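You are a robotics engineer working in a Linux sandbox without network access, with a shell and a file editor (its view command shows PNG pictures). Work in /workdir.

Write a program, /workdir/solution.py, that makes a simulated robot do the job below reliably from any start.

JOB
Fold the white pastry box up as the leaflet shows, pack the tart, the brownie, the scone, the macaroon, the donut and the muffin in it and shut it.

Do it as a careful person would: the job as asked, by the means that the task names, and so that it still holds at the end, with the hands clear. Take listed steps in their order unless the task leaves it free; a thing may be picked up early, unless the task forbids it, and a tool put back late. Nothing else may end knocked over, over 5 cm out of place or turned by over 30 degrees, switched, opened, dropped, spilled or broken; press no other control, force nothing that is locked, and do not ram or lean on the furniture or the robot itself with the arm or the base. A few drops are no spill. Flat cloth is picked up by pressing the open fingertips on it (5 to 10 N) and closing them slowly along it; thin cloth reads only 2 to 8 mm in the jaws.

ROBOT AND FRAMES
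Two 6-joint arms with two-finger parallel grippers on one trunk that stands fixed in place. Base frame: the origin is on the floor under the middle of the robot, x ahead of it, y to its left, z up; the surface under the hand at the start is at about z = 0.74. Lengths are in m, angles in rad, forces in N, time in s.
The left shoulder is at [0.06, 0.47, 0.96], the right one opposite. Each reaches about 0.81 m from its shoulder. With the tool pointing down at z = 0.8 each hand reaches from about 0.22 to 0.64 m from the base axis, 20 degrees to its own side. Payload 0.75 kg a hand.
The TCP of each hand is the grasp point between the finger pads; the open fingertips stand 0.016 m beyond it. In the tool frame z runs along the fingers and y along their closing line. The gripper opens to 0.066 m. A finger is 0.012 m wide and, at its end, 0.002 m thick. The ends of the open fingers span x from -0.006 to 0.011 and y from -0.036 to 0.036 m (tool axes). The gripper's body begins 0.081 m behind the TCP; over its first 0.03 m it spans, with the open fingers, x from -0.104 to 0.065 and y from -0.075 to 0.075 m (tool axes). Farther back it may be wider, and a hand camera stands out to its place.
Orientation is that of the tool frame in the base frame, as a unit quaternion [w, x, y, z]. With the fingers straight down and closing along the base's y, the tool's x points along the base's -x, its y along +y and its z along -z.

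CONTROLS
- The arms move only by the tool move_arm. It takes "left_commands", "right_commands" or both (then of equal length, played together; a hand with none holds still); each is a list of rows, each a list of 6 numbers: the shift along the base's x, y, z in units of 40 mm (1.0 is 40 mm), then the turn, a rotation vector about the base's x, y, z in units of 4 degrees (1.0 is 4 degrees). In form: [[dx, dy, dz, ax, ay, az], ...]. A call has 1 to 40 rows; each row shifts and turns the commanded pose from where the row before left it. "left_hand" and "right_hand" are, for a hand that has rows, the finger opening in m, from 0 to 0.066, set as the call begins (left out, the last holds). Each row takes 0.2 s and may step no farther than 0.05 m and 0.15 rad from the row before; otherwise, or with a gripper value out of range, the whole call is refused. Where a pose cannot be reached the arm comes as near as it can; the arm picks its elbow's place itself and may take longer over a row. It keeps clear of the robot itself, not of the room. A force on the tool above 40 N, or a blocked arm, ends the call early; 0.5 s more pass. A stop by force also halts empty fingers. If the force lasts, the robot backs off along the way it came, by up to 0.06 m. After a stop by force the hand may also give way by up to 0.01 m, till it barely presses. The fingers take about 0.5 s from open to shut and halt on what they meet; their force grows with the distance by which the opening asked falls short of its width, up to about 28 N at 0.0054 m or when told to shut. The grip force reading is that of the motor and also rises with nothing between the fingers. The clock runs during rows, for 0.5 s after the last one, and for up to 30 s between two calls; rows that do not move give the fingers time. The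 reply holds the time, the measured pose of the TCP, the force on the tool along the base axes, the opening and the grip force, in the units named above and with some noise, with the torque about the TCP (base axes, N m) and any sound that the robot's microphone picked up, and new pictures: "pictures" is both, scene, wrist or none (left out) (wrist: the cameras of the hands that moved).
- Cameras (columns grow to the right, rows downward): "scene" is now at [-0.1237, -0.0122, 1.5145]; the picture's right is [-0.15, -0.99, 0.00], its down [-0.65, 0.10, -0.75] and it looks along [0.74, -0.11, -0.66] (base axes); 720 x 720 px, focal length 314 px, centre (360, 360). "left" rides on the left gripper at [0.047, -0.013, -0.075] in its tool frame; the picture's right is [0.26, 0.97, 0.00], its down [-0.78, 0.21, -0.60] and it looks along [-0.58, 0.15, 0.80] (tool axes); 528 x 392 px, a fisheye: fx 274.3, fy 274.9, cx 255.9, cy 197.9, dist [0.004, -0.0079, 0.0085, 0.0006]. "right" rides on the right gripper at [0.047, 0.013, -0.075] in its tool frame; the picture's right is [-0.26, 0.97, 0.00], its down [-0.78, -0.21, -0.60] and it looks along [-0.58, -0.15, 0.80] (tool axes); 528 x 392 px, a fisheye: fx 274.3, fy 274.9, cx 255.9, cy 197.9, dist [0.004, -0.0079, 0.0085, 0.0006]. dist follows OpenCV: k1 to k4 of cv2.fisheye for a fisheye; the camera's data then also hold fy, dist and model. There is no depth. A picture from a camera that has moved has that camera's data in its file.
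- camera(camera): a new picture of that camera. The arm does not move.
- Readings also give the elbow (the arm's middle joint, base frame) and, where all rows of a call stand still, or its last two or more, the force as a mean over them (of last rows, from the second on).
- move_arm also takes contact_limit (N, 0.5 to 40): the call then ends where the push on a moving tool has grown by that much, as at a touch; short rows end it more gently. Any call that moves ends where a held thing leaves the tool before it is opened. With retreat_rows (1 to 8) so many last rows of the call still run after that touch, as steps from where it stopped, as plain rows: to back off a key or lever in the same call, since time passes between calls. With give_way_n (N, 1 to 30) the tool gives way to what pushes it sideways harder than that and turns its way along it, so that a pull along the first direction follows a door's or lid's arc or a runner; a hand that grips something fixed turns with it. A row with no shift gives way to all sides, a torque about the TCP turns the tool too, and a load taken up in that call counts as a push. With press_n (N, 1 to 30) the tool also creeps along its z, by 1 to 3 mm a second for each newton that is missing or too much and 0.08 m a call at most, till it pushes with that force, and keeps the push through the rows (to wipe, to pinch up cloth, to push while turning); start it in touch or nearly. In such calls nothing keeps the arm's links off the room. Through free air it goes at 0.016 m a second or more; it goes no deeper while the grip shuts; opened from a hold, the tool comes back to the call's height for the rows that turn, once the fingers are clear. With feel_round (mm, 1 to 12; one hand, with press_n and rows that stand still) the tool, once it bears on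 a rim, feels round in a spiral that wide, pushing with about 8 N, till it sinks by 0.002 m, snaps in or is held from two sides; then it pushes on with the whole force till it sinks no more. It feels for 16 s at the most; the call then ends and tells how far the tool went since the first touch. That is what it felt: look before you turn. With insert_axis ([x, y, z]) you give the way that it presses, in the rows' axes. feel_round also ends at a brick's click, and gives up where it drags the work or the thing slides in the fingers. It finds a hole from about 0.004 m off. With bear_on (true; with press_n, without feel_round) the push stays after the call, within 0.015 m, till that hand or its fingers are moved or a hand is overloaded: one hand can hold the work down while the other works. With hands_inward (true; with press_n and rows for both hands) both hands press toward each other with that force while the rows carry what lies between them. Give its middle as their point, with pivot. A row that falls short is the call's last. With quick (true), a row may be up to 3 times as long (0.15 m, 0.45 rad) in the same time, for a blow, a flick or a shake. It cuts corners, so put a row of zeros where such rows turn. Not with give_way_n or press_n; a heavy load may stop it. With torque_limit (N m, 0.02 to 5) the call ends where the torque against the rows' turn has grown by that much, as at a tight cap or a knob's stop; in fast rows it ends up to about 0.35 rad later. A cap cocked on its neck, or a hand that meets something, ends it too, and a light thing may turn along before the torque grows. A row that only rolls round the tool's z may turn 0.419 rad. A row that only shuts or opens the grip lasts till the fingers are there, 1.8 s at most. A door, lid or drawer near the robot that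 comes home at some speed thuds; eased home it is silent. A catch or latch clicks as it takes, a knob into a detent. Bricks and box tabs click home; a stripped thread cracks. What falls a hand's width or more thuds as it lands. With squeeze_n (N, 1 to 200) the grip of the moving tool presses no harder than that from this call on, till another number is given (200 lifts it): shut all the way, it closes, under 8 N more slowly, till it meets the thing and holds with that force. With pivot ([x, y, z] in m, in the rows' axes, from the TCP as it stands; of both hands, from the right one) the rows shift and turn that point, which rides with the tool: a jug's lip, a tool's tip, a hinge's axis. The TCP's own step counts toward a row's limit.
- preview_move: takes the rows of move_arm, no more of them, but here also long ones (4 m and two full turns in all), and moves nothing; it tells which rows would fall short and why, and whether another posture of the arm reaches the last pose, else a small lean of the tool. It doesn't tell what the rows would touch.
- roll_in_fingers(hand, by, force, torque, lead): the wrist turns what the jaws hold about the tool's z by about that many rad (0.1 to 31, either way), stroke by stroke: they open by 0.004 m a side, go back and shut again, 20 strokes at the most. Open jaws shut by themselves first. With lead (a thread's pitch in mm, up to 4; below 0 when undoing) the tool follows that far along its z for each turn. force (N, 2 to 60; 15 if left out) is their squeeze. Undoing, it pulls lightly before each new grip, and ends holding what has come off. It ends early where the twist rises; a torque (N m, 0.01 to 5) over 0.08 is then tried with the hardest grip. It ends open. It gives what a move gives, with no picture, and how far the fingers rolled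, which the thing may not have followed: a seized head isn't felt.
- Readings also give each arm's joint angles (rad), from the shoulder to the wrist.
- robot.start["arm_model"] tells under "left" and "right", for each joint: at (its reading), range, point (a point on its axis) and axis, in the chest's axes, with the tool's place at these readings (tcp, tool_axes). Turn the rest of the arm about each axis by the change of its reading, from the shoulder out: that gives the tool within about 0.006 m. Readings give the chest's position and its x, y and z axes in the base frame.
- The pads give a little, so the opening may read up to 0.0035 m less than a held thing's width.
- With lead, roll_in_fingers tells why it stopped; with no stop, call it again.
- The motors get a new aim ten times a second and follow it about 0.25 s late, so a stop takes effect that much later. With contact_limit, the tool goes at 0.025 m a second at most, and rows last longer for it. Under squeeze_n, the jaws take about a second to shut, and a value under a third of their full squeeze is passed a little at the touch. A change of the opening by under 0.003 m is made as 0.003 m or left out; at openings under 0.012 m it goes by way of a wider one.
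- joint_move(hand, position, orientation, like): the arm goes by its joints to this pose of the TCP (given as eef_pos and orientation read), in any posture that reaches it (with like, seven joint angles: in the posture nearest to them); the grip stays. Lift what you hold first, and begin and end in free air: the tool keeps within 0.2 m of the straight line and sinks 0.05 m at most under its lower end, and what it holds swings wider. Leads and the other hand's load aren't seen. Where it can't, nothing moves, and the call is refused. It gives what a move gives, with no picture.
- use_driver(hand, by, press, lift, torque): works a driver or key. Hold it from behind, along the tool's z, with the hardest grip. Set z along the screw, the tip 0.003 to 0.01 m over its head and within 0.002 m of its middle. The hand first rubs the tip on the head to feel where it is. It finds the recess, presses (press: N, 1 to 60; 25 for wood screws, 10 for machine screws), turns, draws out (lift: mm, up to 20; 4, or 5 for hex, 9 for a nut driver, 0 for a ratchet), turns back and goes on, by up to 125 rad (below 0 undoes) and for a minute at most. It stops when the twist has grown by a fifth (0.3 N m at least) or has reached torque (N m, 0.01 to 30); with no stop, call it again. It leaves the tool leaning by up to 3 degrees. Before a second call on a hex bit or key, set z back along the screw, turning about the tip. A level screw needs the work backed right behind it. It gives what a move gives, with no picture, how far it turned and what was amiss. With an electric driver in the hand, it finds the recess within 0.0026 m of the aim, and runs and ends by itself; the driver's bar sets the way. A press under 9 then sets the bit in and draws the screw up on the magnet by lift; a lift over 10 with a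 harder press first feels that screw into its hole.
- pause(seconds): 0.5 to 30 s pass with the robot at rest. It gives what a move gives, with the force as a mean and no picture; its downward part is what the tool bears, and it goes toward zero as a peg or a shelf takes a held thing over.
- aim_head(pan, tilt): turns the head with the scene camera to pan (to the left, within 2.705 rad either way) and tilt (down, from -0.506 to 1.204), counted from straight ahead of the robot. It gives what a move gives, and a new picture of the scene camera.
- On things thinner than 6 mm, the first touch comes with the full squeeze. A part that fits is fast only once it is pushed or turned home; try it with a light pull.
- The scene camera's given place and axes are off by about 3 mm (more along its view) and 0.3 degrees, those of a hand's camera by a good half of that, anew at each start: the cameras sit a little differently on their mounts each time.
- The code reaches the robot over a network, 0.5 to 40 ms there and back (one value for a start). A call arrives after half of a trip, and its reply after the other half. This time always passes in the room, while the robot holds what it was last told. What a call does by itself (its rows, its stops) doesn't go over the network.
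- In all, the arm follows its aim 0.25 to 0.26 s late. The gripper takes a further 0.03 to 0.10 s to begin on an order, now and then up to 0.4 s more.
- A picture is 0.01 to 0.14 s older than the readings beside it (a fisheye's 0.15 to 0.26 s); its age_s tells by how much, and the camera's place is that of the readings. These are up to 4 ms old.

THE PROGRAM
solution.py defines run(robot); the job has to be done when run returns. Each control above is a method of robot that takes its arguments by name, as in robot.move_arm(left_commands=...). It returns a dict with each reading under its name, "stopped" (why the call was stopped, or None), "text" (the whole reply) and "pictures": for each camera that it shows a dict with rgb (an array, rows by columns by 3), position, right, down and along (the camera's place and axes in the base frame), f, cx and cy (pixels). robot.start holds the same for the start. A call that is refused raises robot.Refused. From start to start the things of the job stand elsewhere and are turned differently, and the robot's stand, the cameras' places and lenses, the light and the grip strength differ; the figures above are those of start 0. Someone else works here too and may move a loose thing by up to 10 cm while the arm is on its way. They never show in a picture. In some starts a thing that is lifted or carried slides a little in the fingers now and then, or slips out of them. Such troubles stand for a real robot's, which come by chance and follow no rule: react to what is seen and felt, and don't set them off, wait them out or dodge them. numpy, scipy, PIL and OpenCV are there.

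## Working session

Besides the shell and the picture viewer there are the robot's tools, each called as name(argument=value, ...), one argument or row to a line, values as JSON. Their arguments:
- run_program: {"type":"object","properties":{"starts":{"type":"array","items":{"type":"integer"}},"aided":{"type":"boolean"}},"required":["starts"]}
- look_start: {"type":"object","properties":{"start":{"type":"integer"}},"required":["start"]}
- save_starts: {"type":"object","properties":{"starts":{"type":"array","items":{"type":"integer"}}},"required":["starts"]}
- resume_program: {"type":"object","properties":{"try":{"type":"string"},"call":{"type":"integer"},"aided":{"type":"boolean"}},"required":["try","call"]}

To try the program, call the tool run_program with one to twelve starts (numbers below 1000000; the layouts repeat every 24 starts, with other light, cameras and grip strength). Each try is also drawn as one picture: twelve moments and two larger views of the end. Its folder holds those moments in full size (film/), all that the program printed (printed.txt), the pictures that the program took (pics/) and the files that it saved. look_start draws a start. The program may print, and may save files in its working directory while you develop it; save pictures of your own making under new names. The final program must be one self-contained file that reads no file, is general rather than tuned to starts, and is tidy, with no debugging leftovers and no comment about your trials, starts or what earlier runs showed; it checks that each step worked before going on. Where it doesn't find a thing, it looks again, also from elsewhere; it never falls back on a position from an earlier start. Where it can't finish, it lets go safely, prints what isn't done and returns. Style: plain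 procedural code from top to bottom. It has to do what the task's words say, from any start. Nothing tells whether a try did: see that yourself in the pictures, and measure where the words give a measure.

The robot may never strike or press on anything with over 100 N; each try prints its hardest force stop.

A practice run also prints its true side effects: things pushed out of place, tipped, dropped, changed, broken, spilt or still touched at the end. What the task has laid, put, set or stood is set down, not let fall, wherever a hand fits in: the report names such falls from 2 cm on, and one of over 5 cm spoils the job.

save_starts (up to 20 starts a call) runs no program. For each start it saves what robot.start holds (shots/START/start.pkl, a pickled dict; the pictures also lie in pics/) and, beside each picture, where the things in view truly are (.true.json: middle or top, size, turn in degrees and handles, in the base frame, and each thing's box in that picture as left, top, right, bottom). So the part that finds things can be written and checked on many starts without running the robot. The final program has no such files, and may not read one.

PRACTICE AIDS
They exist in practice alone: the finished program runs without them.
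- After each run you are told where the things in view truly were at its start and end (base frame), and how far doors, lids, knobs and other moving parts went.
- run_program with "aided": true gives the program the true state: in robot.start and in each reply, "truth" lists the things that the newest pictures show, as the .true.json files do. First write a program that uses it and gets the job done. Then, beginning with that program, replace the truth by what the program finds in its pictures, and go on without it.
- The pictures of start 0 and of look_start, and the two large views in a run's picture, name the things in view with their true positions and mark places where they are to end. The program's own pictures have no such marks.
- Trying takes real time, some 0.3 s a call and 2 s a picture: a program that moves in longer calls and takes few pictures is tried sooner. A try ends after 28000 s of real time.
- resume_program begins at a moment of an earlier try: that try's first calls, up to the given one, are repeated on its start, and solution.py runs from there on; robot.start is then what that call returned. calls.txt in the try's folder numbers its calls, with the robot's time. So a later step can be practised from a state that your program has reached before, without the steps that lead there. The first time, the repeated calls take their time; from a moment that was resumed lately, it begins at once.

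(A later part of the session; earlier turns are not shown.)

```bash
cd /workdir && cat dev/p1_core.py && cat dev/p2_model.py
```

```text
"""Fold the white pastry box, pack the six pastries and shut the lid."""
from itertools import product

import cv2
import numpy as np
from scipy.ndimage import map_coordinates
from scipy.optimize import least_squares
from scipy.spatial.transform import Rotation

HANDS = ('left', 'right')
TABLE = 0.74
CARD = 0.0015
UP = np.array([0.0, 0.0, 1.0])

state = {}


class GiveUp(Exception):
    """A step cannot be finished; the text says which."""


# ---------------------------------------------------------------- geometry

def turn(axis, degrees):
    axis = np.asarray(axis, float)
    return Rotation.from_rotvec(axis / np.linalg.norm(axis) * np.radians(degrees)).as_matrix()


def about_z(a):
    c, s = np.cos(a), np.sin(a)
    return np.array([[c, -s, 0.0], [s, c, 0.0], [0.0, 0.0, 1.0]])


def about_y(a):
    c, s = np.cos(a), np.sin(a)
    return np.array([[c, 0.0, s], [0.0, 1.0, 0.0], [-s, 0.0, c]])


def rotvec(matrix):
    return Rotation.from_matrix(matrix).as_rotvec()


def from_rotvec(vector):
    return Rotation.from_rotvec(vector).as_matrix()


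def unit(v):
    v = np.asarray(v, float)
    return v / np.maximum(np.linalg.norm(v, axis=-1, keepdims=True), 1e-12)


def wrap(angle):
    return (angle + np.pi) % (2 * np.pi) - np.pi


# ---------------------------------------------------------------- arm kinematics

SHOULDER = {'left': np.array([0.06, 0.47, 0.96]), 'right': np.array([0.06, -0.47, 0.96])}
JOINT_SIGN = {'left': np.array([-1, 1, 1, -1, 1, -1]), 'right': np.ones(6)}
UPPER_ARM, ELBOW_BEND, FOREARM, WRIST_TO_TCP = 0.30594, 0.1974, 0.3, 0.1998
JOINT_LOW = np.array([-3.0, -1.78, 0.2, -3.0, -1.8, -3.0])
JOINT_HIGH = np.array([3.0, 1.17, 3.05, 3.0, 2.15, 3.0])


def chain(hand, q):
    """Tool position and axes, and a point on and the direction of each joint's axis."""
    waist = about_z(q[0])
    shoulder = SHOULDER[hand]
    elbow = shoulder + UPPER_ARM * (waist @ about_y(q[1] + ELBOW_BEND))[:, 2]
    forearm = waist @ about_y(q[1] + q[2])
    wrist = elbow + FOREARM * forearm[:, 2]
    rolled = forearm @ about_z(q[3])
    tool = rolled @ about_y(q[4]) @ about_z(q[5])
    points = np.array([shoulder, shoulder, elbow, wrist, wrist, wrist])
    axes = np.array([waist[:, 2], waist[:, 1], waist[:, 1], forearm[:, 2], rolled[:, 1], tool[:, 2]])
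    return wrist + WRIST_TO_TCP * tool[:, 2], tool, points, axes


def forward(hand, q):
    return chain(hand, q)[:2]


def jacobian(hand, q):
    tcp, _, points, axes = chain(hand, q)
    return np.vstack([np.cross(axes, tcp - points).T, axes.T])


def inverse(hand, tcp, tool, near=None):
    """Joint angles for a pose; the wrist is bent the way that lies nearest to `near`."""
    w = tcp - WRIST_TO_TCP * tool[:, 2] - SHOULDER[hand]
    d = min(np.linalg.norm(w), UPPER_ARM + FOREARM - 1e-5)
    lean = np.arctan2(np.hypot(w[0], w[1]), w[2])
    a = np.arccos((UPPER_ARM ** 2 + d * d - FOREARM ** 2) / (2 * UPPER_ARM * d))
    b = np.arccos((FOREARM ** 2 + d * d - UPPER_ARM ** 2) / (2 * FOREARM * d))
    waist, shoulder = np.arctan2(w[1], w[0]), lean - a - ELBOW_BEND
    m = (about_z(waist) @ about_y(lean + b)).T @ tool
    q = np.array([waist, shoulder, lean + b - shoulder, np.arctan2(m[1, 2], m[0, 2]),
                  np.arccos(np.clip(m[2, 2], -1, 1)), np.arctan2(m[2, 1], -m[2, 0])])
    if near is None:
        return q
    options = [near + wrap(x - near) for x in (q, q + [0, 0, 0, np.pi, -2 * q[4], np.pi])]
    return min(options, key=lambda x: np.abs(x - near).sum())


def gravity_torque(hand, q):
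    _, tool, points, axes = chain(hand, q)
    shoulder, elbow, wrist = points[0], points[2], points[3]
    weights = ((7.8, 0.4 * shoulder + 0.6 * elbow, 2), (2.9, 0.6 * elbow + 0.4 * wrist, 3),
               (4.9, 0.15 * elbow + 0.85 * wrist, 4), (7.8, wrist + 0.1 * tool[:, 2], 6))
    torque = np.zeros(6)
    for weight, centre, joints in weights:
        arm = centre - points[:joints]
        torque[:joints] += weight * (arm[:, 0] * axes[:joints, 1] - arm[:, 1] * axes[:joints, 0])
    return torque


def read_joints(reply, hand):
    w, x, y, z = reply[hand + '_orientation']
    near = np.array(reply[hand + '_joint angles'])[[0, 1, 3, 4, 5, 6]] * JOINT_SIGN[hand]
    return inverse(hand, np.array(reply[hand + '_eef_pos']), Rotation.from_quat([x, y, z, w]).as_matrix(), near)


# ---------------------------------------------------------------- cameras

def make_view(reply, camera):
    picture = reply['pictures'][camera]
    view = {'camera': camera, 'rgb': picture['rgb'].astype(np.float32),
            'focal': np.array([picture['f'], picture.get('fy', picture['f'])]),
            'centre': np.array([picture['cx'], picture['cy']]),
            'dist': picture.get('dist'),
            'pos': np.array(picture['position']),
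            'axes': np.array([picture['right'], picture['down'], picture['along']]),
            'joints': {hand: read_joints(reply, hand) for hand in HANDS},
            'opening': {hand: reply[hand + '_grip_width'] for hand in HANDS}}
    view['given'] = (view['pos'], view['axes'])
    return view


def to_pixels(view, points):
    c = (np.asarray(points) - view['pos']) @ view['axes'].T
    if view['dist'] is None:
        return view['centre'] + view['focal'] * c[..., :2] / np.maximum(c[..., 2:], 1e-3)
    r = np.maximum(np.hypot(c[..., 0], c[..., 1]), 1e-9)
    t = np.minimum(np.arctan2(r, c[..., 2]), 1.6)
    k = view['dist']
    bent = t * (1 + t ** 2 * (k[0] + t ** 2 * (k[1] + t ** 2 * (k[2] + t ** 2 * k[3]))))
    return view['centre'] + view['focal'] * c[..., :2] * (bent / r)[..., None]


def to_rays(view, pixels):
    n = (np.asarray(pixels, float) - view['centre']) / view['focal']
    if view['dist'] is None:
        return unit(np.concatenate([n, np.ones_like(n[..., :1])], -1)) @ view['axes']
    bent = np.maximum(np.linalg.norm(n, axis=-1, keepdims=True), 1e-9)
    k, t = view['dist'], bent
    for _ in range(6):
        t = bent / (1 + t ** 2 * (k[0] + t ** 2 * (k[1] + t ** 2 * (k[2] + t ** 2 * k[3]))))
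    return np.concatenate([n / bent * np.sin(t), np.cos(t)], -1) @ view['axes']


def on_level(view, pixels, z):
    rays = to_rays(view, pixels)
    return view['pos'] + rays * (z - view['pos'][2]) / np.minimum(rays[..., 2:], -1e-3)


def sample(image, pixels, order=1):
    return map_coordinates(image, [pixels[..., 1], pixels[..., 0]], order=order)


def picture_normals(view, points, along, outward):
    """Pixels of edge points, and unit normals of the edges in the picture that point outward."""
    pixels = to_pixels(view, points)
    normals = unit(to_pixels(view, points + 0.0005 * along) - pixels)[:, ::-1] * [1, -1]
    side = ((to_pixels(view, points + 0.0005 * outward) - pixels) * normals).sum(1)
    return pixels, normals * np.where(side < 0, -1, 1)[:, None]


def peak(scores, offsets):
    """Place and height of the highest score of each row, and whether it lies inside the row."""
    best = scores.argmax(1)
    k = np.clip(best, 1, scores.shape[1] - 2)
    rows = np.arange(len(k))
    before, here, after = scores[rows, k - 1], scores[rows, k], scores[rows, k + 1]
    bend = np.minimum(before - 2 * here + after, -1e-6)
    return offsets[k] + np.clip(0.5 * (before - after) / bend, -1, 1) * (offsets[1] - offsets[0]), here, best == k

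# ---------------------------------------------------------------- the box
# Box frame: origin in the middle of the floor, +y toward the lid, z up from the table.
# A panel: parent, a point on its crease, the way it reaches from there, its outline when flat.
# The floor's own angle is the pitch of the box about its front edge.

SIDE_X, EAR_Y, END_Y, WALL = 0.101, 0.102, 0.1045, 0.052
LID_X, LID_START, LID_END = 0.0975, 0.1565, 0.3585


def rectangle(half_width, y0, y1):
    return [(-half_width, y0), (half_width, y0), (half_width, y1), (-half_width, y1)]


def build_panels():
    panels = {
        'floor': ('table', (0, -END_Y), (0, 1), rectangle(SIDE_X, -END_Y, END_Y)),
        'front': ('floor', (0, -END_Y), (0, -1), rectangle(0.1015, -END_Y, -0.1565)),
        'top': ('front', (0, -0.1565), (0, -1), rectangle(0.0995, -0.1565, -0.1612)),
        'inner': ('top', (0, -0.1612), (0, -1), rectangle(0.099, -0.1612, -0.2105)),
        'back': ('floor', (0, END_Y), (0, 1), rectangle(0.1015, END_Y, LID_START)),
        'lid': ('back', (0, LID_START), (0, 1), rectangle(LID_X, LID_START, LID_END)),
        'flap': ('lid', (0, LID_END), (0, 1), [(-0.095, LID_END), (0.095, LID_END), (0.081, 0.4025), (-0.081, 0.4025)]),
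    }
    for s, tag in ((-1, '-'), (1, '+')):
        shapes = {
            'side': ('floor', (SIDE_X, 0), (1, 0), [(SIDE_X, -EAR_Y), (0.153, -EAR_Y), (0.153, EAR_Y), (SIDE_X, EAR_Y)]),
            'front ear': ('side' + tag, (0.127, -EAR_Y), (0, -1),
                          [(0.103, -EAR_Y), (0.153, -EAR_Y), (0.153, -0.14), (0.142, -0.16), (0.103, -0.16)]),
            'back ear': ('side' + tag, (0.127, EAR_Y), (0, 1),
                         [(0.103, EAR_Y), (0.153, EAR_Y), (0.153, 0.138), (0.142, 0.1585), (0.103, 0.1585)]),
            'wing': ('lid', (LID_X, 0.258), (1, 0),
                     [(LID_X, 0.162), (LID_X, 0.353), (0.1405, 0.337), (0.1405, 0.21), (0.125, 0.182), (0.11, 0.167)]),
        }
        for name, (parent, crease, reach, outline) in shapes.items():
            panels[name + tag] = (parent, (s * crease[0], crease[1]), (s * reach[0], reach[1]),
                                  [(s * x, y) for x, y in outline])
    return panels


PANELS = build_panels()
HINGES = [name for name in PANELS if name != 'floor'] + ['floor']


def inside_outline(outline, points):
    """Whether flat points lie in a convex outline."""
    a = np.array(outline)
    edge = np.roll(a, -1, 0) - a
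    rel = points[..., None, :] - a
    cross = edge[:, 0] * rel[..., 1] - edge[:, 1] * rel[..., 0]
    return (cross >= 0).all(-1) | (cross <= 0).all(-1)


def build_marks(spacing=0.006):
    """Points along the panels' outlines: panel, place, direction, outward normal, and the panel
    that lies beyond the point on the flat blank, if there is one."""
    marks = []
    for name, (parent, crease, reach, outline) in PANELS.items():
        corners = np.array(outline)
        for a, b in zip(corners, np.roll(corners, -1, 0)):
            length = np.linalg.norm(b - a)
            along = (b - a) / length
            normal = np.array([along[1], -along[0]])
            normal *= np.sign(normal @ (a - corners.mean(0)))
            for d in np.arange(0.004, length - 0.003, spacing):
                p = a + along * d
                beyond = [n for n in PANELS if n != name and inside_outline(PANELS[n][3], p + normal * 0.004)]
                marks.append((name, p, along, normal, beyond[0] if beyond else ''))
    return {key: np.array([m[i] for m in marks]) for i, key in enumerate(('panel', 'at', 'along', 'out', 'beyond'))}


MARKS = build_marks()


def panel_frames(box, angles):
    """Rotation and shift of each panel, from the flat blank to the base frame."""
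    frames, table = {}, (about_z(box[2]), np.array([box[0], box[1], TABLE + CARD / 2]))
    for name, (parent, crease, reach, _) in PANELS.items():
        angle = angles[HINGES.index(name)]
        axis, pivot = np.array([reach[1], -reach[0], 0.0]), np.array([crease[0], crease[1], 0.0])
        k = np.array([[0, 0, axis[1]], [0, 0, -axis[0]], [-axis[1], axis[0], 0.0]])
        fold = np.eye(3) + np.sin(angle) * k + (1 - np.cos(angle)) * k @ k
        rotation, shift = frames.get(parent, table)
        frames[name] = (rotation @ fold, shift + rotation @ (pivot - fold @ pivot))
    return frames


def place_marks(frames, chosen, key='at'):
    placed = np.zeros((len(chosen), 3))
    names = MARKS['panel'][chosen]
    for name in set(names):
        rotation, shift = frames[name]
        mine = names == name
        placed[mine] = MARKS[key][chosen[mine]] @ rotation[:, :2].T + (shift if key == 'at' else 0)
    return placed


# ---------------------------------------------------------------- what is known, and how well
# One vector holds the arms' joint offsets and camera tilts, the scene camera's error,
# the box's pose, its crease angles, and the chance error of the picture at hand.

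ARM = {'left': np.arange(0, 14), 'right': np.arange(14, 28)}
SCENE, BOX, CHANCE = np.arange(28, 34), np.arange(34, 37), np.arange(37, 43)
CREASE = {name: 43 + i for i, name in enumerate(HINGES)}
CREASES = np.array(list(CREASE.values()))


def start_estimate():
    spread = np.full(43 + len(HINGES), 0.002)
    for hand in HANDS:
        spread[ARM[hand]] = [0.02, 0.015, 0.015, 0.05, 0.05, 0.05] + [0.004] * 3 + [0.0015] * 3 + [0.001, 0.002]
    spread[SCENE] = [0.004] * 3 + [0.006] * 3
    state['x'], state['cov'] = np.zeros(len(spread)), np.diag(spread ** 2)


def loosen(indices, spread):
    state['cov'][indices, indices] += np.square(spread)


def reset(indices, value, spread):
    state['x'][indices] = value
    state['cov'][indices, :] = 0
    state['cov'][:, indices] = 0
    state['cov'][indices, indices] = np.square(spread)


def joint_error(hand, q, x):
    error = x[ARM[hand]][:6].copy()
    error[1:3] += x[ARM[hand]][12:14] * (gravity_torque(hand, q)[1:3] - [6.0, 3.5])
    return error


def true_pose(hand, q, x=None):
    x = state['x'] if x is None else x
    tcp, tool = forward(hand, q + joint_error(hand, q, x))
    return tcp + x[ARM[hand]][9:12], tool


def joints_for(hand, tcp, tool, near):
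    x = state['x']
    q = inverse(hand, tcp - x[ARM[hand]][9:12], tool, near)
    return q - joint_error(hand, q, x)


def place_camera(view, x):
    """Put the view's camera where the estimate x has it."""
    camera = view['camera']
    if camera == 'scene':
        pos, axes = view['given'][0] + x[SCENE[:3]], view['given'][1] @ from_rotvec(x[SCENE[3:]]).T
    else:
        tcp, tool = true_pose(camera, view['joints'][camera], x)
        mount_pos, mount_axes = state['mount'][camera]
        pos, axes = tcp + tool @ mount_pos, mount_axes @ from_rotvec(x[ARM[camera]][6:9]).T @ tool.T
    view['pos'], view['axes'] = pos + x[CHANCE[:3]], axes @ from_rotvec(x[CHANCE[3:]]).T


def finger_edges(opening):
    """Points on the outline of the two fingertips in the tool frame, with direction and outward side."""
    points, along, outward = [], [], []
    for s in (1, -1):
        near, far = np.array([0.0093, s * (opening / 2 - 0.0002), 0.016]), np.array([-0.0009, s * (opening / 2 - 0.0002), 0.016])
        edges = ((near, far, (0, 0, 1), 0.25, 0.75), (near, near + [0.0046, s * 0.0181, -0.03], (1, s, 0), 0.1, 0.7),
                 (far, far + [-0.0106, s * 0.0028, -0.03], (-1, -s, 0), 0.1, 0.7))
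        for a, b, side, first, last in edges:
            for t in np.linspace(first, last, 9):
                points.append(a + t * (b - a))
                along.append(unit(b - a))
                outward.append(side)
    return np.array(points), np.array(along), np.array(outward, float)


def find_mount(view):
    """The hand camera's pose in the tool frame, from where it sees its own open fingertips."""
    hand = view['camera']
    tcp, tool = forward(hand, view['joints'][hand])
    nominal = tool.T @ (view['given'][0] - tcp)
    local = dict(view, pos=nominal, axes=view['given'][1] @ tool)
    grey = cv2.GaussianBlur(np.sqrt(view['rgb'].mean(2)), (0, 0), 0.7)
    points, along, outward = finger_edges(view['opening'][hand])
    shift = np.zeros(3)
    for reach in (14, 9, 5, 3, 2):
        local['pos'] = nominal + shift
        pixels, normals = picture_normals(local, points, along, outward)
        offsets = np.arange(-reach, reach + 0.1, 0.5)
        line = pixels[:, None] + offsets[:, None] * normals[:, None]
        offset, height, good = peak(sample(grey, line + normals[:, None]) - sample(grey, line - normals[:, None]), offsets)
        good &= height > 1
        seen = pixels + offset[:, None] * normals

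        def misfit(s):
            local['pos'] = nominal + s
            return np.r_[((to_pixels(local, points) - seen) * normals).sum(1)[good], s / 0.004]

        shift = least_squares(misfit, shift, loss='cauchy', f_scale=max(0.5, reach / 5), x_scale=0.001).x
    return nominal + shift, local['axes']


def prepare(view):
    """Filtered pictures: card against wood, plain brightness, and where no dark thing is near."""
    if 'card' not in view:
        logs = np.log(view['rgb'] + 8)
        blur = 0.6 if view['camera'] == 'scene' else 0.9
        grey = view['rgb'].mean(2)
        view['card'] = cv2.GaussianBlur(view['rgb'][..., 2] - 0.6 * view['rgb'][..., 0], (0, 0), blur)
        view['grey'] = cv2.GaussianBlur(logs.mean(2), (0, 0), blur)
        view['level'] = np.percentile(grey, 90)
        view['card'] *= 200 / view['level']
        light = (cv2.GaussianBlur(grey, (0, 0), 1) > 0.4 * view['level']).astype(np.uint8)
        view['clear'] = cv2.erode(light, np.ones((3, 3) if view['camera'] == 'scene' else (7, 7)),
                                  borderType=cv2.BORDER_CONSTANT, borderValue=0)
    return view


def hidden_by_box(view, frames, points, margin=0.004):
    """Whether a panel lies between the camera and each point."""
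    hidden = np.zeros(len(points), bool)
    back = view['pos'] - points
    length = np.linalg.norm(back, axis=1)
    for name, (rotation, shift) in frames.items():
        start, way = (points - shift) @ rotation, back @ rotation
        t = -start[:, 2] / np.where(np.abs(way[:, 2]) < 1e-9, 1e-9, way[:, 2])
        hidden |= (t * length > margin) & (t < 1) & inside_outline(PANELS[name][3], start[:, :2] + t[:, None] * way[:, :2])
    return hidden


def backed_by_box(view, frames, points, out):
    """Whether the camera sees more card just outside each edge point."""
    rays = unit(points - view['pos'])
    return hidden_by_box(view, frames, points + 0.4 * rays + 0.008 * (out - rays * (out * rays).sum(1, keepdims=True)), 0.0)


def measure_marks(view, x, reach):
    """Look for the box's edges and creases within `reach` pixels of where x puts them."""
    place_camera(view, x)
    frames = panel_frames(x[BOX], x[CREASES])
    everything = np.arange(len(MARKS['panel']))
    points = place_marks(frames, everything)
    along, out = place_marks(frames, everything, 'along'), place_marks(frames, everything, 'out')
    pixels, normals = picture_normals(view, points, along, out)
    rays = unit(points - view['pos'])
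    usable = (rays @ view['axes'][2] > 0.3) & ~hidden_by_box(view, frames, points)
    child = np.array([n != '' and PANELS[n][0] == p for p, n in zip(MARKS['panel'], MARKS['beyond'])])
    bend = np.array([abs(x[CREASE[n]]) if c else 9.0 for c, n in zip(child, MARKS['beyond'])])
    valley = child & (bend < 0.1) & ~np.isin(MARKS['beyond'], ('top', 'inner', 'front'))
    outline = ~backed_by_box(view, frames, points, out)
    offsets = np.arange(-reach, reach + 0.1, 0.5)
    line = pixels[:, None] + offsets[:, None] * normals[:, None]
    n = normals[:, None]
    step = sample(view['card'], line - n) - sample(view['card'], line + n)
    width = np.clip(0.005 * view['focal'][0] / np.linalg.norm(points - view['pos'], axis=1), 2, 8)[:, None, None]
    dip = np.minimum(sample(view['grey'], line - width * n), sample(view['grey'], line + width * n)) - sample(view['grey'], line)
    scores = np.where(outline[:, None], step / 8, dip / 0.012) * sample(view['clear'], line, 0)
    offset, height, good = peak(scores, offsets)
    wanted = usable & (sample(view['clear'], pixels, 0) > 0) & (outline | (valley & (reach <= 5)))
    chosen = np.flatnonzero(wanted & good & (height > 1))
    seen = (pixels + offset[:, None] * normals)[chosen]
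    return chosen, seen, normals[chosen], np.where(outline, 1.0, 2.0)[chosen], wanted


def fit_view(view, reaches=(8, 5, 3, 2), first=None):
    """Refine the estimate with one picture. Returns which marks were wanted and which were met."""
    prepare(view)
    scene = view['camera'] == 'scene'
    reset(CHANCE, 0, [0.0005] * 3 + [0.001] * 3 if scene else [0.0006] * 3 + [0.002] * 3)
    prior, information = state['x'].copy(), np.linalg.inv(state['cov'])
    x = prior.copy() if first is None else first.copy()
    free = [i for i in CREASES if state['cov'][i, i] > 0.01 ** 2]
    active = np.r_[SCENE if scene else ARM[view['camera']], BOX, CHANCE, free].astype(int)
    for reach in reaches:
        chosen, seen, normals, noise, wanted = measure_marks(view, x, reach)

        def misfit(y):
            place_camera(view, y)
            pixels = to_pixels(view, place_marks(panel_frames(y[BOX], y[CREASES]), chosen))
            return ((pixels - seen) * normals).sum(1) / noise

        residual = misfit(x)
        slope = np.zeros((len(chosen), len(x)))
        for i in active:
            y = x.copy()
            y[i] += 1e-5
            slope[:, i] = (misfit(y) - residual) / 1e-5
        change = np.zeros(len(x))
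        for scale in (max(0.7, reach / 2), max(0.7, reach / 3), max(0.6, reach / 5), max(0.5, reach / 6)):
            weight = 1 / (1 + ((residual + slope @ change) / scale) ** 2) / 2.0 ** 2
            total = information + slope.T @ (slope * weight[:, None])
            change = np.linalg.solve(total, information @ (prior - x) - slope.T @ (weight * residual))
        x = x + change
    met = np.zeros(len(wanted), bool)
    met[chosen[np.abs(misfit(x)) < 1.2]] = True
    place_camera(view, x)
    view['fit'] = (x, np.linalg.inv(total))
    view['wanted'], view['met'] = wanted, met
    return met.sum(), met.sum() / max(wanted.sum(), 1)


def accept(view):
    state['x'], state['cov'] = view['fit'][0].copy(), view['fit'][1].copy()
    state['x'][CHANCE] = 0


def edge_field(view, blur):
    """Gradient of the card picture, blurred, with strong edges capped and dark things left out."""
    card = prepare(view)['card']
    gradient = np.stack([cv2.Sobel(card, cv2.CV_32F, 1, 0), cv2.Sobel(card, cv2.CV_32F, 0, 1)], -1) / 8
    size = np.linalg.norm(gradient, axis=-1, keepdims=True)
    gradient *= view['clear'][..., None] * np.clip(size - 2, 0, 6) / np.maximum(size, 1e-6) / 6
    return cv2.GaussianBlur(gradient, (0, 0), blur)


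def rough_aim(view):
    """Turn a hand camera's view until the blank's outline meets the picture's edges."""
    x = state['x'].copy()
    x[CHANCE] = 0
    place_camera(view, x)
    frames = panel_frames(x[BOX], x[CREASES])
    rim = np.flatnonzero(MARKS['beyond'] == '')
    points = place_marks(frames, rim)
    _, normals = picture_normals(view, points, place_marks(frames, rim, 'along'), place_marks(frames, rim, 'out'))
    field = edge_field(view, 3.5)
    steps = np.radians(np.arange(-9, 9.1, 1.2))
    turns = np.stack(np.meshgrid(steps, steps, steps[1::2]), -1).reshape(-1, 3) @ view['axes']
    pixels = to_pixels(view, view['pos'] + np.einsum('kji,nj->kni', from_rotvec(turns), points - view['pos']))
    score = -(sample(field[..., 0], pixels, 0) * normals[:, 0] + sample(field[..., 1], pixels, 0) * normals[:, 1]).sum(1)
    x[CHANCE[3:]] = turns[score.argmax()]
    return x


def search_box(view, span=0.12, swing=30):
    """The estimate with the box moved to where its outline, as it is folded now, meets the picture best."""
    x = state['x'].copy()
    x[CHANCE] = 0
    place_camera(view, x)
    frames, everything = panel_frames(x[BOX], x[CREASES]), np.arange(len(MARKS['panel']))
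    points, along, out = (place_marks(frames, everything, key) for key in ('at', 'along', 'out'))
    rim = np.flatnonzero(~hidden_by_box(view, frames, points) & ~backed_by_box(view, frames, points, out))[::2]
    field, middle = edge_field(view, 1.6), np.r_[x[BOX[:2]], 0]
    steps = np.arange(-span, span + 0.001, 0.006)
    shifts = np.stack(np.meshgrid(steps, steps, [0.0]), -1).reshape(-1, 3)
    best = (-np.inf, None)
    for yaw in np.radians(np.arange(-swing, swing + 0.1, 2.0)):
        spin = about_z(yaw).T
        turned = middle + (points[rim] - middle) @ spin
        normals = picture_normals(view, turned, along[rim] @ spin, out[rim] @ spin)[1]
        pixels = to_pixels(view, turned + shifts[:, None])
        score = -(sample(field[..., 0], pixels, 0) * normals[:, 0] + sample(field[..., 1], pixels, 0) * normals[:, 1]).sum(1)
        best = max(best, (score.max(), np.r_[shifts[score.argmax(), :2], yaw]), key=lambda b: b[0])
    x[BOX] += best[1]
    return x


def find_blank(view):
    """Search the whole table for the flat blank's outline; returns its pose and the match's score."""
    cell, low = 0.005, np.array([-0.35, -0.9])
    grid = np.stack(np.meshgrid(np.arange(300), np.arange(400), indexing='ij'), -1) * cell + low
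    points = np.dstack([grid, np.full(grid.shape[:2], TABLE)])
    pixels = to_pixels(view, points)
    ahead = (points - view['pos']) @ view['axes'][2] > 0.05
    prepare(view)
    field = edge_field({'card': sample(view['card'], pixels), 'clear': sample(view['clear'], pixels, 0) * ahead}, 1.0)
    rim = MARKS['beyond'] == ''
    best = (-np.inf, None)
    for yaw in np.radians(np.arange(-180, 180, 2.0)):
        rotation = about_z(yaw)[:2, :2]
        cells, normals = np.round(MARKS['at'][rim] @ rotation.T / cell).astype(int), MARKS['out'][rim] @ rotation.T
        score = np.zeros((120, 220), np.float32)
        for (i, j), (nx, ny) in zip(cells[::2] + 90, normals[::2].astype(np.float32)):
            window = field[i:i + 120, j:j + 220]
            score -= window[..., 1] * nx + window[..., 0] * ny
        i, j = np.unravel_index(score.argmax(), score.shape)
        if score[i, j] > best[0]:
            best = (score[i, j], np.r_[grid[i + 90, j + 90], yaw])
    return best[1], best[0]
```

```bash
cd /workdir && cat dev/p3_move.py dev/p4_plan.py dev/p5_hold.py
```

```text
# ---------------------------------------------------------------- moving the arms
# The joints sag and stick. Each command is therefore led by the sag, and by the friction band
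# in the direction of travel; both are trimmed from what free moves really did.

SAG = np.array([0.0, 0.0038, 0.0017, 0.0, 0.02, 0.0])
BAND_FIXED = np.array([0.0025, 0.004, 0.007, 0.0025, 0.0025, 0.0025])
BAND_PER_LOAD = np.array([0.0, 0.002, 0.0, 0.0, 0.0, 0.0])
STIFFNESS = np.array([150.0, 265.0, 230.0, 50.0, 130.0, 20.0])
TIP = np.array([0.004, 0.0, 0.016])
OPEN = 0.066


def start_arms(robot):
    state['robot'], state['reply'], state['arm'], state['sounds'] = robot, robot.start, {}, ''
    for hand in HANDS:
        state['arm'][hand] = {'q': read_joints(robot.start, hand), 'opening': OPEN, 'trim': np.zeros((6, 2)),
                              'doubt': np.tile(np.diag([0.004 ** 2, 0.002 ** 2]), (6, 1, 1))}
        state['arm'][hand]['doubt'][1, 1, 1] = 0.004 ** 2
        forget_aim(hand)


def forget_aim(hand):
    """After a stop the robot holds each arm where it is; the command is then known only roughly."""
    arm = state['arm'][hand]
    arm['aim'] = forward(hand, arm['q'] - 0.85 * SAG * gravity_torque(hand, arm['q']))
    arm['goal'], arm['push'], arm['exact'] = pose_now(hand), np.zeros(6), False
    arm['trim'][:, 0] = 0
    arm['doubt'][:, 0, 0] += 0.006 ** 2


def fix_aim(hand):
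    """Give a hand in free air its present command anew, so that this is known exactly."""
    arm = state['arm'][hand]
    x, y, z, w = Rotation.from_matrix(arm['aim'][1]).as_quat()
    take_reply(state['robot'].joint_move(hand=hand, position=arm['aim'][0].tolist(), orientation=[w, x, y, z],
                                         like=list(state['reply'][hand + '_joint angles'])))
    arm['goal'], arm['exact'] = pose_now(hand), True
    arm['trim'][:, 0] = 0
    arm['doubt'][:, 0, :] = arm['doubt'][:, :, 0] = 0
    arm['doubt'][:, 0, 0] = 0.004 ** 2


def pose_now(hand):
    return true_pose(hand, state['arm'][hand]['q'])


def tip_now(hand, point=TIP):
    tcp, tool = pose_now(hand)
    return tcp + tool @ point


def tool_axes(heading, toward=None, lean=0.0):
    """Fingers down with the camera facing `heading` (rad), then tipped by `lean` degrees toward a direction."""
    tool = about_z(heading) @ np.diag([-1.0, 1.0, -1.0])
    return tool if not lean else turn(np.cross(toward, UP), lean) @ tool


def tip_pose(place, tool, point=TIP):
    """The pose that puts a point of the tool at a place."""
    return np.asarray(place) - tool @ point, tool


def fill_in(start, poses, step, degrees):
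    rows = []
    for tcp, tool in poses:
        swing = rotvec(tool @ start[1].T)
        tip0, tip1 = start[0] + start[1] @ TIP, tcp + tool @ TIP
        n = max(1, int(np.ceil(max(np.linalg.norm(tip1 - tip0) / step, np.degrees(np.linalg.norm(swing)) / degrees) - 1e-6)))
        for k in range(1, n + 1):
            rows.append(tip_pose(tip0 + (tip1 - tip0) * k / n, from_rotvec(swing * k / n) @ start[1]))
        start = (tcp, tool)
    return rows


def pressing(force, point=TIP, way=-UP):
    """A push of so many newtons along a direction, given at a point of the tool."""
    return np.r_[force * np.asarray(way, float), point]


def push_torque(hand, q, push):
    lever = forward(hand, q)[1] @ push[3:]
    return jacobian(hand, q).T @ np.r_[push[:3], np.cross(lever, push[:3])]


def sag_and_band(hand, q, torque=0.0):
    load, trim = gravity_torque(hand, q), state['arm'][hand]['trim']
    band = BAND_FIXED + BAND_PER_LOAD * np.abs(load - torque) + trim[:, 1]
    return trim[:, 0] - SAG * load + torque / STIFFNESS, np.maximum(band, 0.001)


def plan_rows(hand, poses, push):
    """Rows that make the arm pass through the poses while its push changes to `push`;
    and for each row its joints, travel sides and aim."""
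    arm = state['arm'][hand]
    q, aim = arm['q'], arm['aim']
    lead, band = sag_and_band(hand, q, push_torque(hand, q, arm['push']))
    side = np.clip((inverse(hand, *aim, q) - q - lead) / band, -1, 1)
    plan = []
    for k, (tcp, tool) in enumerate(poses):
        wanted = joints_for(hand, tcp, tool, q)
        side = np.clip(side + (wanted - q) / (0.004 if push[:3].any() else 0.0015), -1, 1)
        q = wanted
        share = min(1.0, (k + 1) / min(3, len(poses)))
        lead, band = sag_and_band(hand, q, share * push_torque(hand, q, push) + (1 - share) * push_torque(hand, q, arm['push']))
        target = forward(hand, q + lead + side * band)
        shift, swing = target[0] - aim[0], rotvec(target[1] @ aim[1].T)
        scale = min(1.0, 0.048 / max(np.linalg.norm(shift), 1e-9), 0.145 / max(np.linalg.norm(swing), 1e-9))
        row = np.round(np.r_[shift / 0.04, np.degrees(swing) / 4] * scale, 3)
        aim = (aim[0] + row[:3] * 0.04, from_rotvec(np.radians(row[3:] * 4)) @ aim[1])
        plan.append((row.tolist(), q, side, aim))
    return plan


def learn_friction(hand, wanted, side):
    arm = state['arm'][hand]
    for j in np.flatnonzero(np.abs(side) > 0.9):
        h = np.array([1.0, side[j]])
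        gain = arm['doubt'][j] @ h / (h @ arm['doubt'][j] @ h + 0.004 ** 2)
        arm['trim'][j] += gain * np.clip(wanted[j] - arm['q'][j], -0.03, 0.03)
        arm['doubt'][j] -= np.outer(gain, h @ arm['doubt'][j])


def take_reply(reply):
    state['reply'] = reply
    state['sounds'] += ' '.join(line for line in reply['text'].split('\n') if 'click' in line or 'thud' in line)
    for hand in HANDS:
        if hand + '_eef_pos' in reply:
            state['arm'][hand]['q'] = read_joints(reply, hand)
    return reply


def move(paths, grip=None, push=None, step=0.022, degrees=5.0, touching=(), wait=0, look=False, **options):
    """Take the hands in `paths` through their poses. `push` holds what hands press with, `touching`
    names others that may bear on something. Returns False if the robot stopped or fell short."""
    push = {hand: (push or {}).get(hand, np.zeros(6)) for hand in paths}
    poses = {hand: fill_in(state['arm'][hand]['goal'], path, step, degrees) for hand, path in paths.items()}
    count = max(len(p) for p in poses.values()) + wait + (1 if look else 0)
    plans = {hand: plan_rows(hand, p + p[-1:] * (count - len(p)), push[hand]) for hand, p in poses.items()}
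    for hand, opening in (grip or {}).items():
        options[hand + '_hand'] = state['arm'][hand]['opening'] = opening
    for first in range(0, count, 40):
        last = min(first + 40, count)
        rows = {hand + '_commands': [entry[0] for entry in plan[first:last]] for hand, plan in plans.items()}
        reply = take_reply(state['robot'].move_arm(pictures='wrist' if look and last == count else 'none', **rows, **options))
        short = 'out of reach' in reply['text'] or 'short by' in reply['text']
        for hand, plan in plans.items():
            arm = state['arm'][hand]
            arm['aim'], arm['goal'] = plan[last - 1][3], poses[hand][min(last, len(poses[hand])) - 1]
            arm['push'] = push[hand]
            arm['doubt'][:, 0, 0] += 0.0007 ** 2 + 0.003 ** 2 * min(1.0, np.abs(plan[last - 1][1] - plan[first][1])[:3].sum())
        if reply['stopped'] or short:
            for hand in HANDS if reply['stopped'] else plans:
                forget_aim(hand)
            return False
    for hand, plan in plans.items():
        if hand not in touching and not push[hand][:3].any():
            learn_friction(hand, *plan[-1][1:3])
    return True


def snapshot(camera):
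    reply = dict(state['reply'], **state['robot'].camera(camera=camera))
    return make_view(take_reply(reply), camera)


def box_point(x, y, z=0.0):
    """A place given in the box frame, z from the table."""
    box = state['x'][BOX]
    return about_z(box[2]) @ [x, y, z] + [box[0], box[1], TABLE]


def box_way(x, y, z=0.0):
    return about_z(state['x'][BOX[2]]) @ np.array([x, y, z], float)


def in_box(place):
    box = state['x'][BOX]
    return (np.asarray(place) - [box[0], box[1], TABLE]) @ about_z(box[2])


def box_heading(degrees):
    return state['x'][BOX[2]] + np.radians(degrees)


# ---------------------------------------------------------------- reach and clearance

PLATFORM_FRONT, PLATFORM_TOP = 0.172, 0.835
REST = {'left': (0.27, 0.43, 1.02), 'right': (0.27, -0.43, 1.02)}


def strain(hand, tcp, tool):
    """How near poses are to the arm's limits: 0 is easy, over 1 is not to be used."""
    w = tcp - WRIST_TO_TCP * tool[..., 2] - SHOULDER[hand]
    reach = np.linalg.norm(w, axis=-1)
    slope, crook = np.arctan2(np.hypot(w[..., 0], w[..., 1]), w[..., 2]), np.arccos(np.minimum(reach / 0.605, 1))
    pitch, shoulder = slope + crook, slope - crook - ELBOW_BEND
    waist = np.arctan2(w[..., 1], w[..., 0])
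    across = np.stack([-np.sin(waist), np.cos(waist), 0 * waist], -1)
    forearm = np.stack([np.sin(pitch) * np.cos(waist), np.sin(pitch) * np.sin(waist), np.cos(pitch)], -1)
    m = np.stack([np.cross(across, forearm), across, forearm], -2) @ tool
    roll, bend = np.arctan2(m[..., 1, 2], m[..., 0, 2]), np.arccos(np.clip(m[..., 2, 2], -1, 1))
    spin = np.arctan2(m[..., 2, 1], -m[..., 2, 0])
    terms = [(reach - 0.52) / 0.072, (0.24 - reach) / 0.08, (0.6 - bend) / 0.35, (bend - 1.75) / 0.3,
             (np.abs(roll) - 1.9) / 0.8, (np.abs(spin) - 2.2) / 0.65, (np.abs(waist) - 1.7) / 0.5, (shoulder - 0.93) / 0.2]
    return np.maximum(np.max(terms, 0), 0)


def hand_balls(opening):
    """Balls (x, y, z, radius) in the tool frame that cover the hand; the first six are the fingers' ends."""
    balls = [(x, s * (opening / 2 + y), z, r) for x, y, z, r in
             ((0.003, 0.003, 0.006, 0.007), (0.001, 0.007, -0.009, 0.012), (-0.001, 0.013, -0.03, 0.019),
              (-0.003, 0.016, -0.058, 0.027)) for s in (1, -1)]
    balls += [(0.0, y, -0.097, 0.025) for y in (-0.058, -0.029, 0.0, 0.029, 0.058)]
    balls += [(-0.05, 0.0, -0.115, 0.028), (-0.08, 0.0, -0.108, 0.031), (0.04, 0.0, -0.097, 0.026)]
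    return np.array(balls + [(0.0, 0.0, z, 0.042) for z in (-0.135, -0.17, -0.205)])


def placed_balls(tcp, tool, opening):
    balls = hand_balls(opening)
    return tcp[..., None, :] + balls[:, :3] @ np.swapaxes(tool, -1, -2), balls[:, 3]


def arm_balls(hand, pose, opening):
    centres, radii = placed_balls(*pose, opening)
    elbow, wrist = chain(hand, inverse(hand, *pose))[2][2:4]
    return np.vstack([centres, np.linspace(wrist, elbow, 6)]), np.r_[radii, np.full(6, 0.05)]


def gap_between(one, other):
    distance = np.linalg.norm(one[0][..., :, None, :] - other[0], axis=-1)
    return (distance - one[1][:, None] - other[1]).min((-1, -2))


def gap_to_room(balls):
    """Clearance of a hand's body from the table, and of all of it from the robot's platform."""
    centres, radii = balls
    table = (centres[..., 6:, 2] - radii[6:] - TABLE).min(-1)
    outside = np.maximum(centres[..., [0, 2]] - [PLATFORM_FRONT, PLATFORM_TOP], 0)
    return np.minimum(table, (np.linalg.norm(outside, axis=-1) - radii).min(-1))


def standing_card():
    """The edges of the box that stand clear of the table, as balls."""
    points = place_marks(panel_frames(state['x'][BOX], state['x'][CREASES]), np.arange(0, len(MARKS['panel']), 2))
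    points = points[points[:, 2] > TABLE + 0.02]
    return points, np.zeros(len(points))


def trouble_of(hand, poses, opening=OPEN, avoid=None, things=None):
    """How near some poses come to the arm's limits, the room, the other hand and some things; over 1 is too near."""
    tcp, tool = np.array([pose[0] for pose in poses]), np.array([pose[1] for pose in poses])
    balls = placed_balls(tcp, tool, opening)
    trouble = np.maximum(strain(hand, tcp, tool), (0.025 - gap_to_room(balls)) / 0.02)
    if avoid is not None:
        trouble = np.maximum(trouble, (0.05 - gap_between(balls, avoid)) / 0.032)
    if things is not None and len(things[1]):
        trouble = np.maximum(trouble, (0.016 - gap_between(balls, things)) / 0.014)
    return trouble.max()


def swept_balls(hand, poses, opening):
    balls = [arm_balls(hand, pose, opening) for pose in poses]
    return np.vstack([b[0] for b in balls]), np.concatenate([b[1] for b in balls])


def in_the_way(hand):
    """The balls of the other arm as it stands."""
    arm = state['arm'][other(hand)]
    return arm_balls(other(hand), arm['goal'], arm['opening'])


def best_of(hand, options, poses_of, dislike, opening=OPEN, avoid=None, things=None):
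    """The option whose poses suit the hand best, and its trouble."""
    best = (np.inf, None, None)
    for option in sorted(options, key=lambda o: dislike(*o)):
        if dislike(*option) >= best[0]:
            break
        trouble = trouble_of(hand, poses_of(*option), opening, avoid, things)
        best = min(best, (trouble ** 2 + 5 * (trouble > 1) + dislike(*option), option, trouble), key=lambda b: b[0])
    return best[1:]


def raised(pose, height):
    """The pose lifted till the lowest part of the hand is at least `height` over the table."""
    centres, radii = placed_balls(*pose, OPEN)
    lowest = min((centres[:, 2] - radii).min(), (pose[0] + pose[1] @ TIP)[2])
    return pose[0] + UP * max(0.0, TABLE + height - lowest), pose[1]


def route(hand, pose, height, retreat):
    """Poses that lead up, across by the joints, and to just over the given pose.
    On the way across, the waist swings outward by `retreat`."""
    start = raised(state['arm'][hand]['goal'], height)
    first, last = inverse(hand, *start, state['arm'][hand]['q']), inverse(hand, *raised(pose, height))
    count = int((np.abs(last - first).max() + 2 * retreat) / 0.125) + 1
    outward = np.array([retreat if hand == 'left' else -retreat, 0, 0, 0, 0, 0])
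    steps = [first + (last - first) * t + outward * min(1, 4 * t, 4 - 4 * t) for t in np.linspace(0, 1, count + 1)]
    poses = [raised(forward(hand, q), height) for q in steps]
    return [raised(p, PLATFORM_TOP + 0.025 - TABLE) if gap_to_room(placed_balls(*p, OPEN)) < 0.015 else p for p in poses]


def other(hand):
    return HANDS[1 - HANDS.index(hand)]


def rest_pose(hand):
    return np.array(REST[hand]), tool_axes(0.0)


def travel(hand, pose, height=0.08, **options):
    """Take a hand through free air to a pose, by a way that keeps clear of the other arm."""
    avoid, best = in_the_way(hand), (-np.inf, None)
    for retreat, extra in ((0, 0), (0.2, 0), (0, 0.08), (0.4, 0), (0.4, 0.08), (0.7, 0.08)):
        poses = route(hand, pose, height + extra, retreat)
        gaps = [gap_between(arm_balls(hand, p, OPEN), avoid) for p in poses]
        best = max(best, (min(gaps), poses), key=lambda b: b[0])
        if min(gaps) >= min(0.04, gaps[0], gaps[-1]):
            break
    return move({hand: best[1] + [pose]}, step=0.04, degrees=8.0, **options)

# ---------------------------------------------------------------- holding and sliding the box

def lowest_corner(tool, y):
    """The corner of a fingertip that meets a level surface first."""
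    slope = np.clip(-tool[2, 0] / 0.05, -1, 1)
    return np.array([0.004 + 0.005 * slope, y, 0.016])


def jaws(hand):
    return state['reply'][hand + '_grip_width'], state['reply'][hand + '_finger_force']


def hold_pose(place, heading, lean):
    tool = tool_axes(heading, about_z(heading)[:, 0], lean)
    return tip_pose(place, tool, lowest_corner(tool, 0.0))


def plan_hold(hand, places, avoid=None):
    """The best pose for pressing both open fingertips on one of some places of the box, the first ones preferred."""
    def pose(index, swing, lean):
        place = box_point(*places[index])
        away = place - SHOULDER[hand]
        return hold_pose(place, np.arctan2(away[1], away[0]) + swing, lean)

    option, trouble = best_of(hand, product(range(len(places)), np.radians(np.arange(-45, 46, 15)), range(5, 51, 5)),
                              lambda *o: [pose(*o)],
                              lambda index, swing, lean: 0.03 * index + 0.3 * swing ** 2 + ((lean - 38) / 70) ** 2,
                              OPEN, avoid, standing_card())
    return pose(*option), trouble


def hold(hand, pose, force=18):
    travel(hand, (pose[0] + 0.012 * UP, pose[1]), grip={hand: OPEN}, squeeze_n=200)
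    move({hand: [pose]}, push={hand: pressing(force, lowest_corner(pose[1], 0.0))}, step=0.004, wait=1)


def is_pressing(hand):
    return bool(state['arm'][hand]['push'][:3].any())


def hold_for(worker, poses, opening, places):
    """Have the other hand hold the box down at one of the places, clear of the worker's poses."""
    hand, avoid = other(worker), swept_balls(worker, poses, opening)
    if is_pressing(hand) and gap_between(in_the_way(worker), avoid) > 0.03:
        return
    pose, trouble = plan_hold(hand, places, avoid)
    print('   hold',in_box(pose[0])*1000,trouble,gap_between(arm_balls(hand,pose,OPEN),avoid))
    if is_pressing(hand):
        lift_off(hand)
    if gap_between(arm_balls(hand, raised(pose, 0.06), OPEN), in_the_way(hand)) < 0.03:
        travel(worker, rest_pose(worker))
    hold(hand, pose)


def look_close(hand, moved=0.005):
    """Fit the box to the picture that came with the hand's last move."""
    view = make_view(state['reply'], hand)
    loosen(BOX, [moved, moved, 4 * moved])
    before=state['x'][BOX].copy()
    count, share = fit_view(view, (16, 10, 6, 4, 3, 2))
    if count >= 15 and share > 0.4:
        accept(view)
    print('   look',count,'%.2f'%share,'step',(state['x'][BOX]-before)*1000,'vs truth',truth_error())
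    return view


def family(name):
    """A panel and all that hang on it."""
    return [name] + [n for child in PANELS if PANELS[child][0] == name for n in family(child)]


def judge_crease(hand, name, candidates):
    """Which of some angles (degrees) of a crease the hand's last picture bears out."""
    view, best = make_view(state['reply'], hand), (-np.inf, None, None)
    mine = np.isin(MARKS['panel'], family(name))
    loosen(BOX, [0.005, 0.005, 0.02])
    for angle in candidates:
        reset([CREASE[name]], np.radians(angle), 0.1)
        count = fit_view(view, (12, 8, 5, 3, 2))[0]
        score = count + 2 * (view['met'] & mine).sum() - (view['wanted'] & mine).sum()
        print('   judge',name,angle,count,(view['met'] & mine).sum(),(view['wanted'] & mine).sum(),np.degrees(view['fit'][0][CREASE[name]]).round(),'true',ang(name))
        best = max(best, (score, angle, view['fit']), key=lambda b: b[0])
    accept({'fit': best[2]})
    return best[1]


def look_over(moved=0.01, bent=()):
    """Fit the box, and the angles of the creases named, to a new picture of the scene camera."""
    view = snapshot('scene')
    loosen(BOX, [moved, moved, 4 * moved])
    loosen([CREASE[name] for name in bent], 0.15)
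    share = fit_view(view, (8, 5, 3, 2, 2))[1]
    if share < 0.8:
        near = view['fit']
        loosen(BOX, [0.1, 0.1, 0.4])
        wide = fit_view(view, (5, 3, 2, 2), search_box(view))[1]
        view['fit'] = view['fit'] if wide > share + 0.03 else near
        share = max(share, wide)
    accept(view)
    print(state['calls'],'over',parts(state['reply']),'share %.2f'%share,state['x'][BOX]*1000,truth_error(),[round(np.degrees(state['x'][CREASE[n]])) for n in bent])
    return share


def lift_off(hand, height=0.03):
    tcp, tool = state['arm'][hand]['goal']
    move({hand: [(tcp + 0.004 * UP, tool)]}, step=0.002, touching=(hand,))
    move({hand: [(tcp + height * UP, tool)]})


def slide_box(hand, target, force=10):
    """Slide the box to a new pose under the fingertips that hold it."""
    start, (tcp, tool) = state['x'][BOX].copy(), state['arm'][hand]['goal']
    change = np.r_[target[:2] - start[:2], wrap(target[2] - start[2])]
    poses = []
    for share in np.linspace(0.1, 1, 10):
        swing = about_z(change[2] * share)
        poses.append((swing @ (tcp - [*start[:2], 0]) + [*(start[:2] + share * change[:2]), 0], swing @ tool))
    point, way = lowest_corner(tool, 0.0), unit(poses[-1][0] - tcp)
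    move({hand: poses}, push={hand: pressing(force, point, 0.3 * way - UP)}, step=0.01, degrees=3)
    state['x'][BOX] = start + change
    loosen(BOX, [0.004, 0.004, 0.03])


def shift_aim(hand, shifts, **options):
    """Plain rows: the command shifts by these vectors, with nothing added for sag or friction."""
    rows = [np.round(np.r_[np.asarray(shift) / 0.04, 0, 0, 0], 3).tolist() for shift in shifts]
    arm = state['arm'][hand]
    reply = take_reply(state['robot'].move_arm(**{hand + '_commands': rows}, **options))
    arm['aim'], arm['goal'] = (arm['aim'][0] + np.sum(rows, 0)[:3] * 0.04, arm['aim'][1]), pose_now(hand)
    arm['opening'] = options.get(hand + '_hand', arm['opening'])
    return reply


def set_jaws(hand, opening, squeeze=200, rows=3):
    return shift_aim(hand, np.zeros((rows, 3)), squeeze_n=squeeze, **{hand + '_hand': opening})
```

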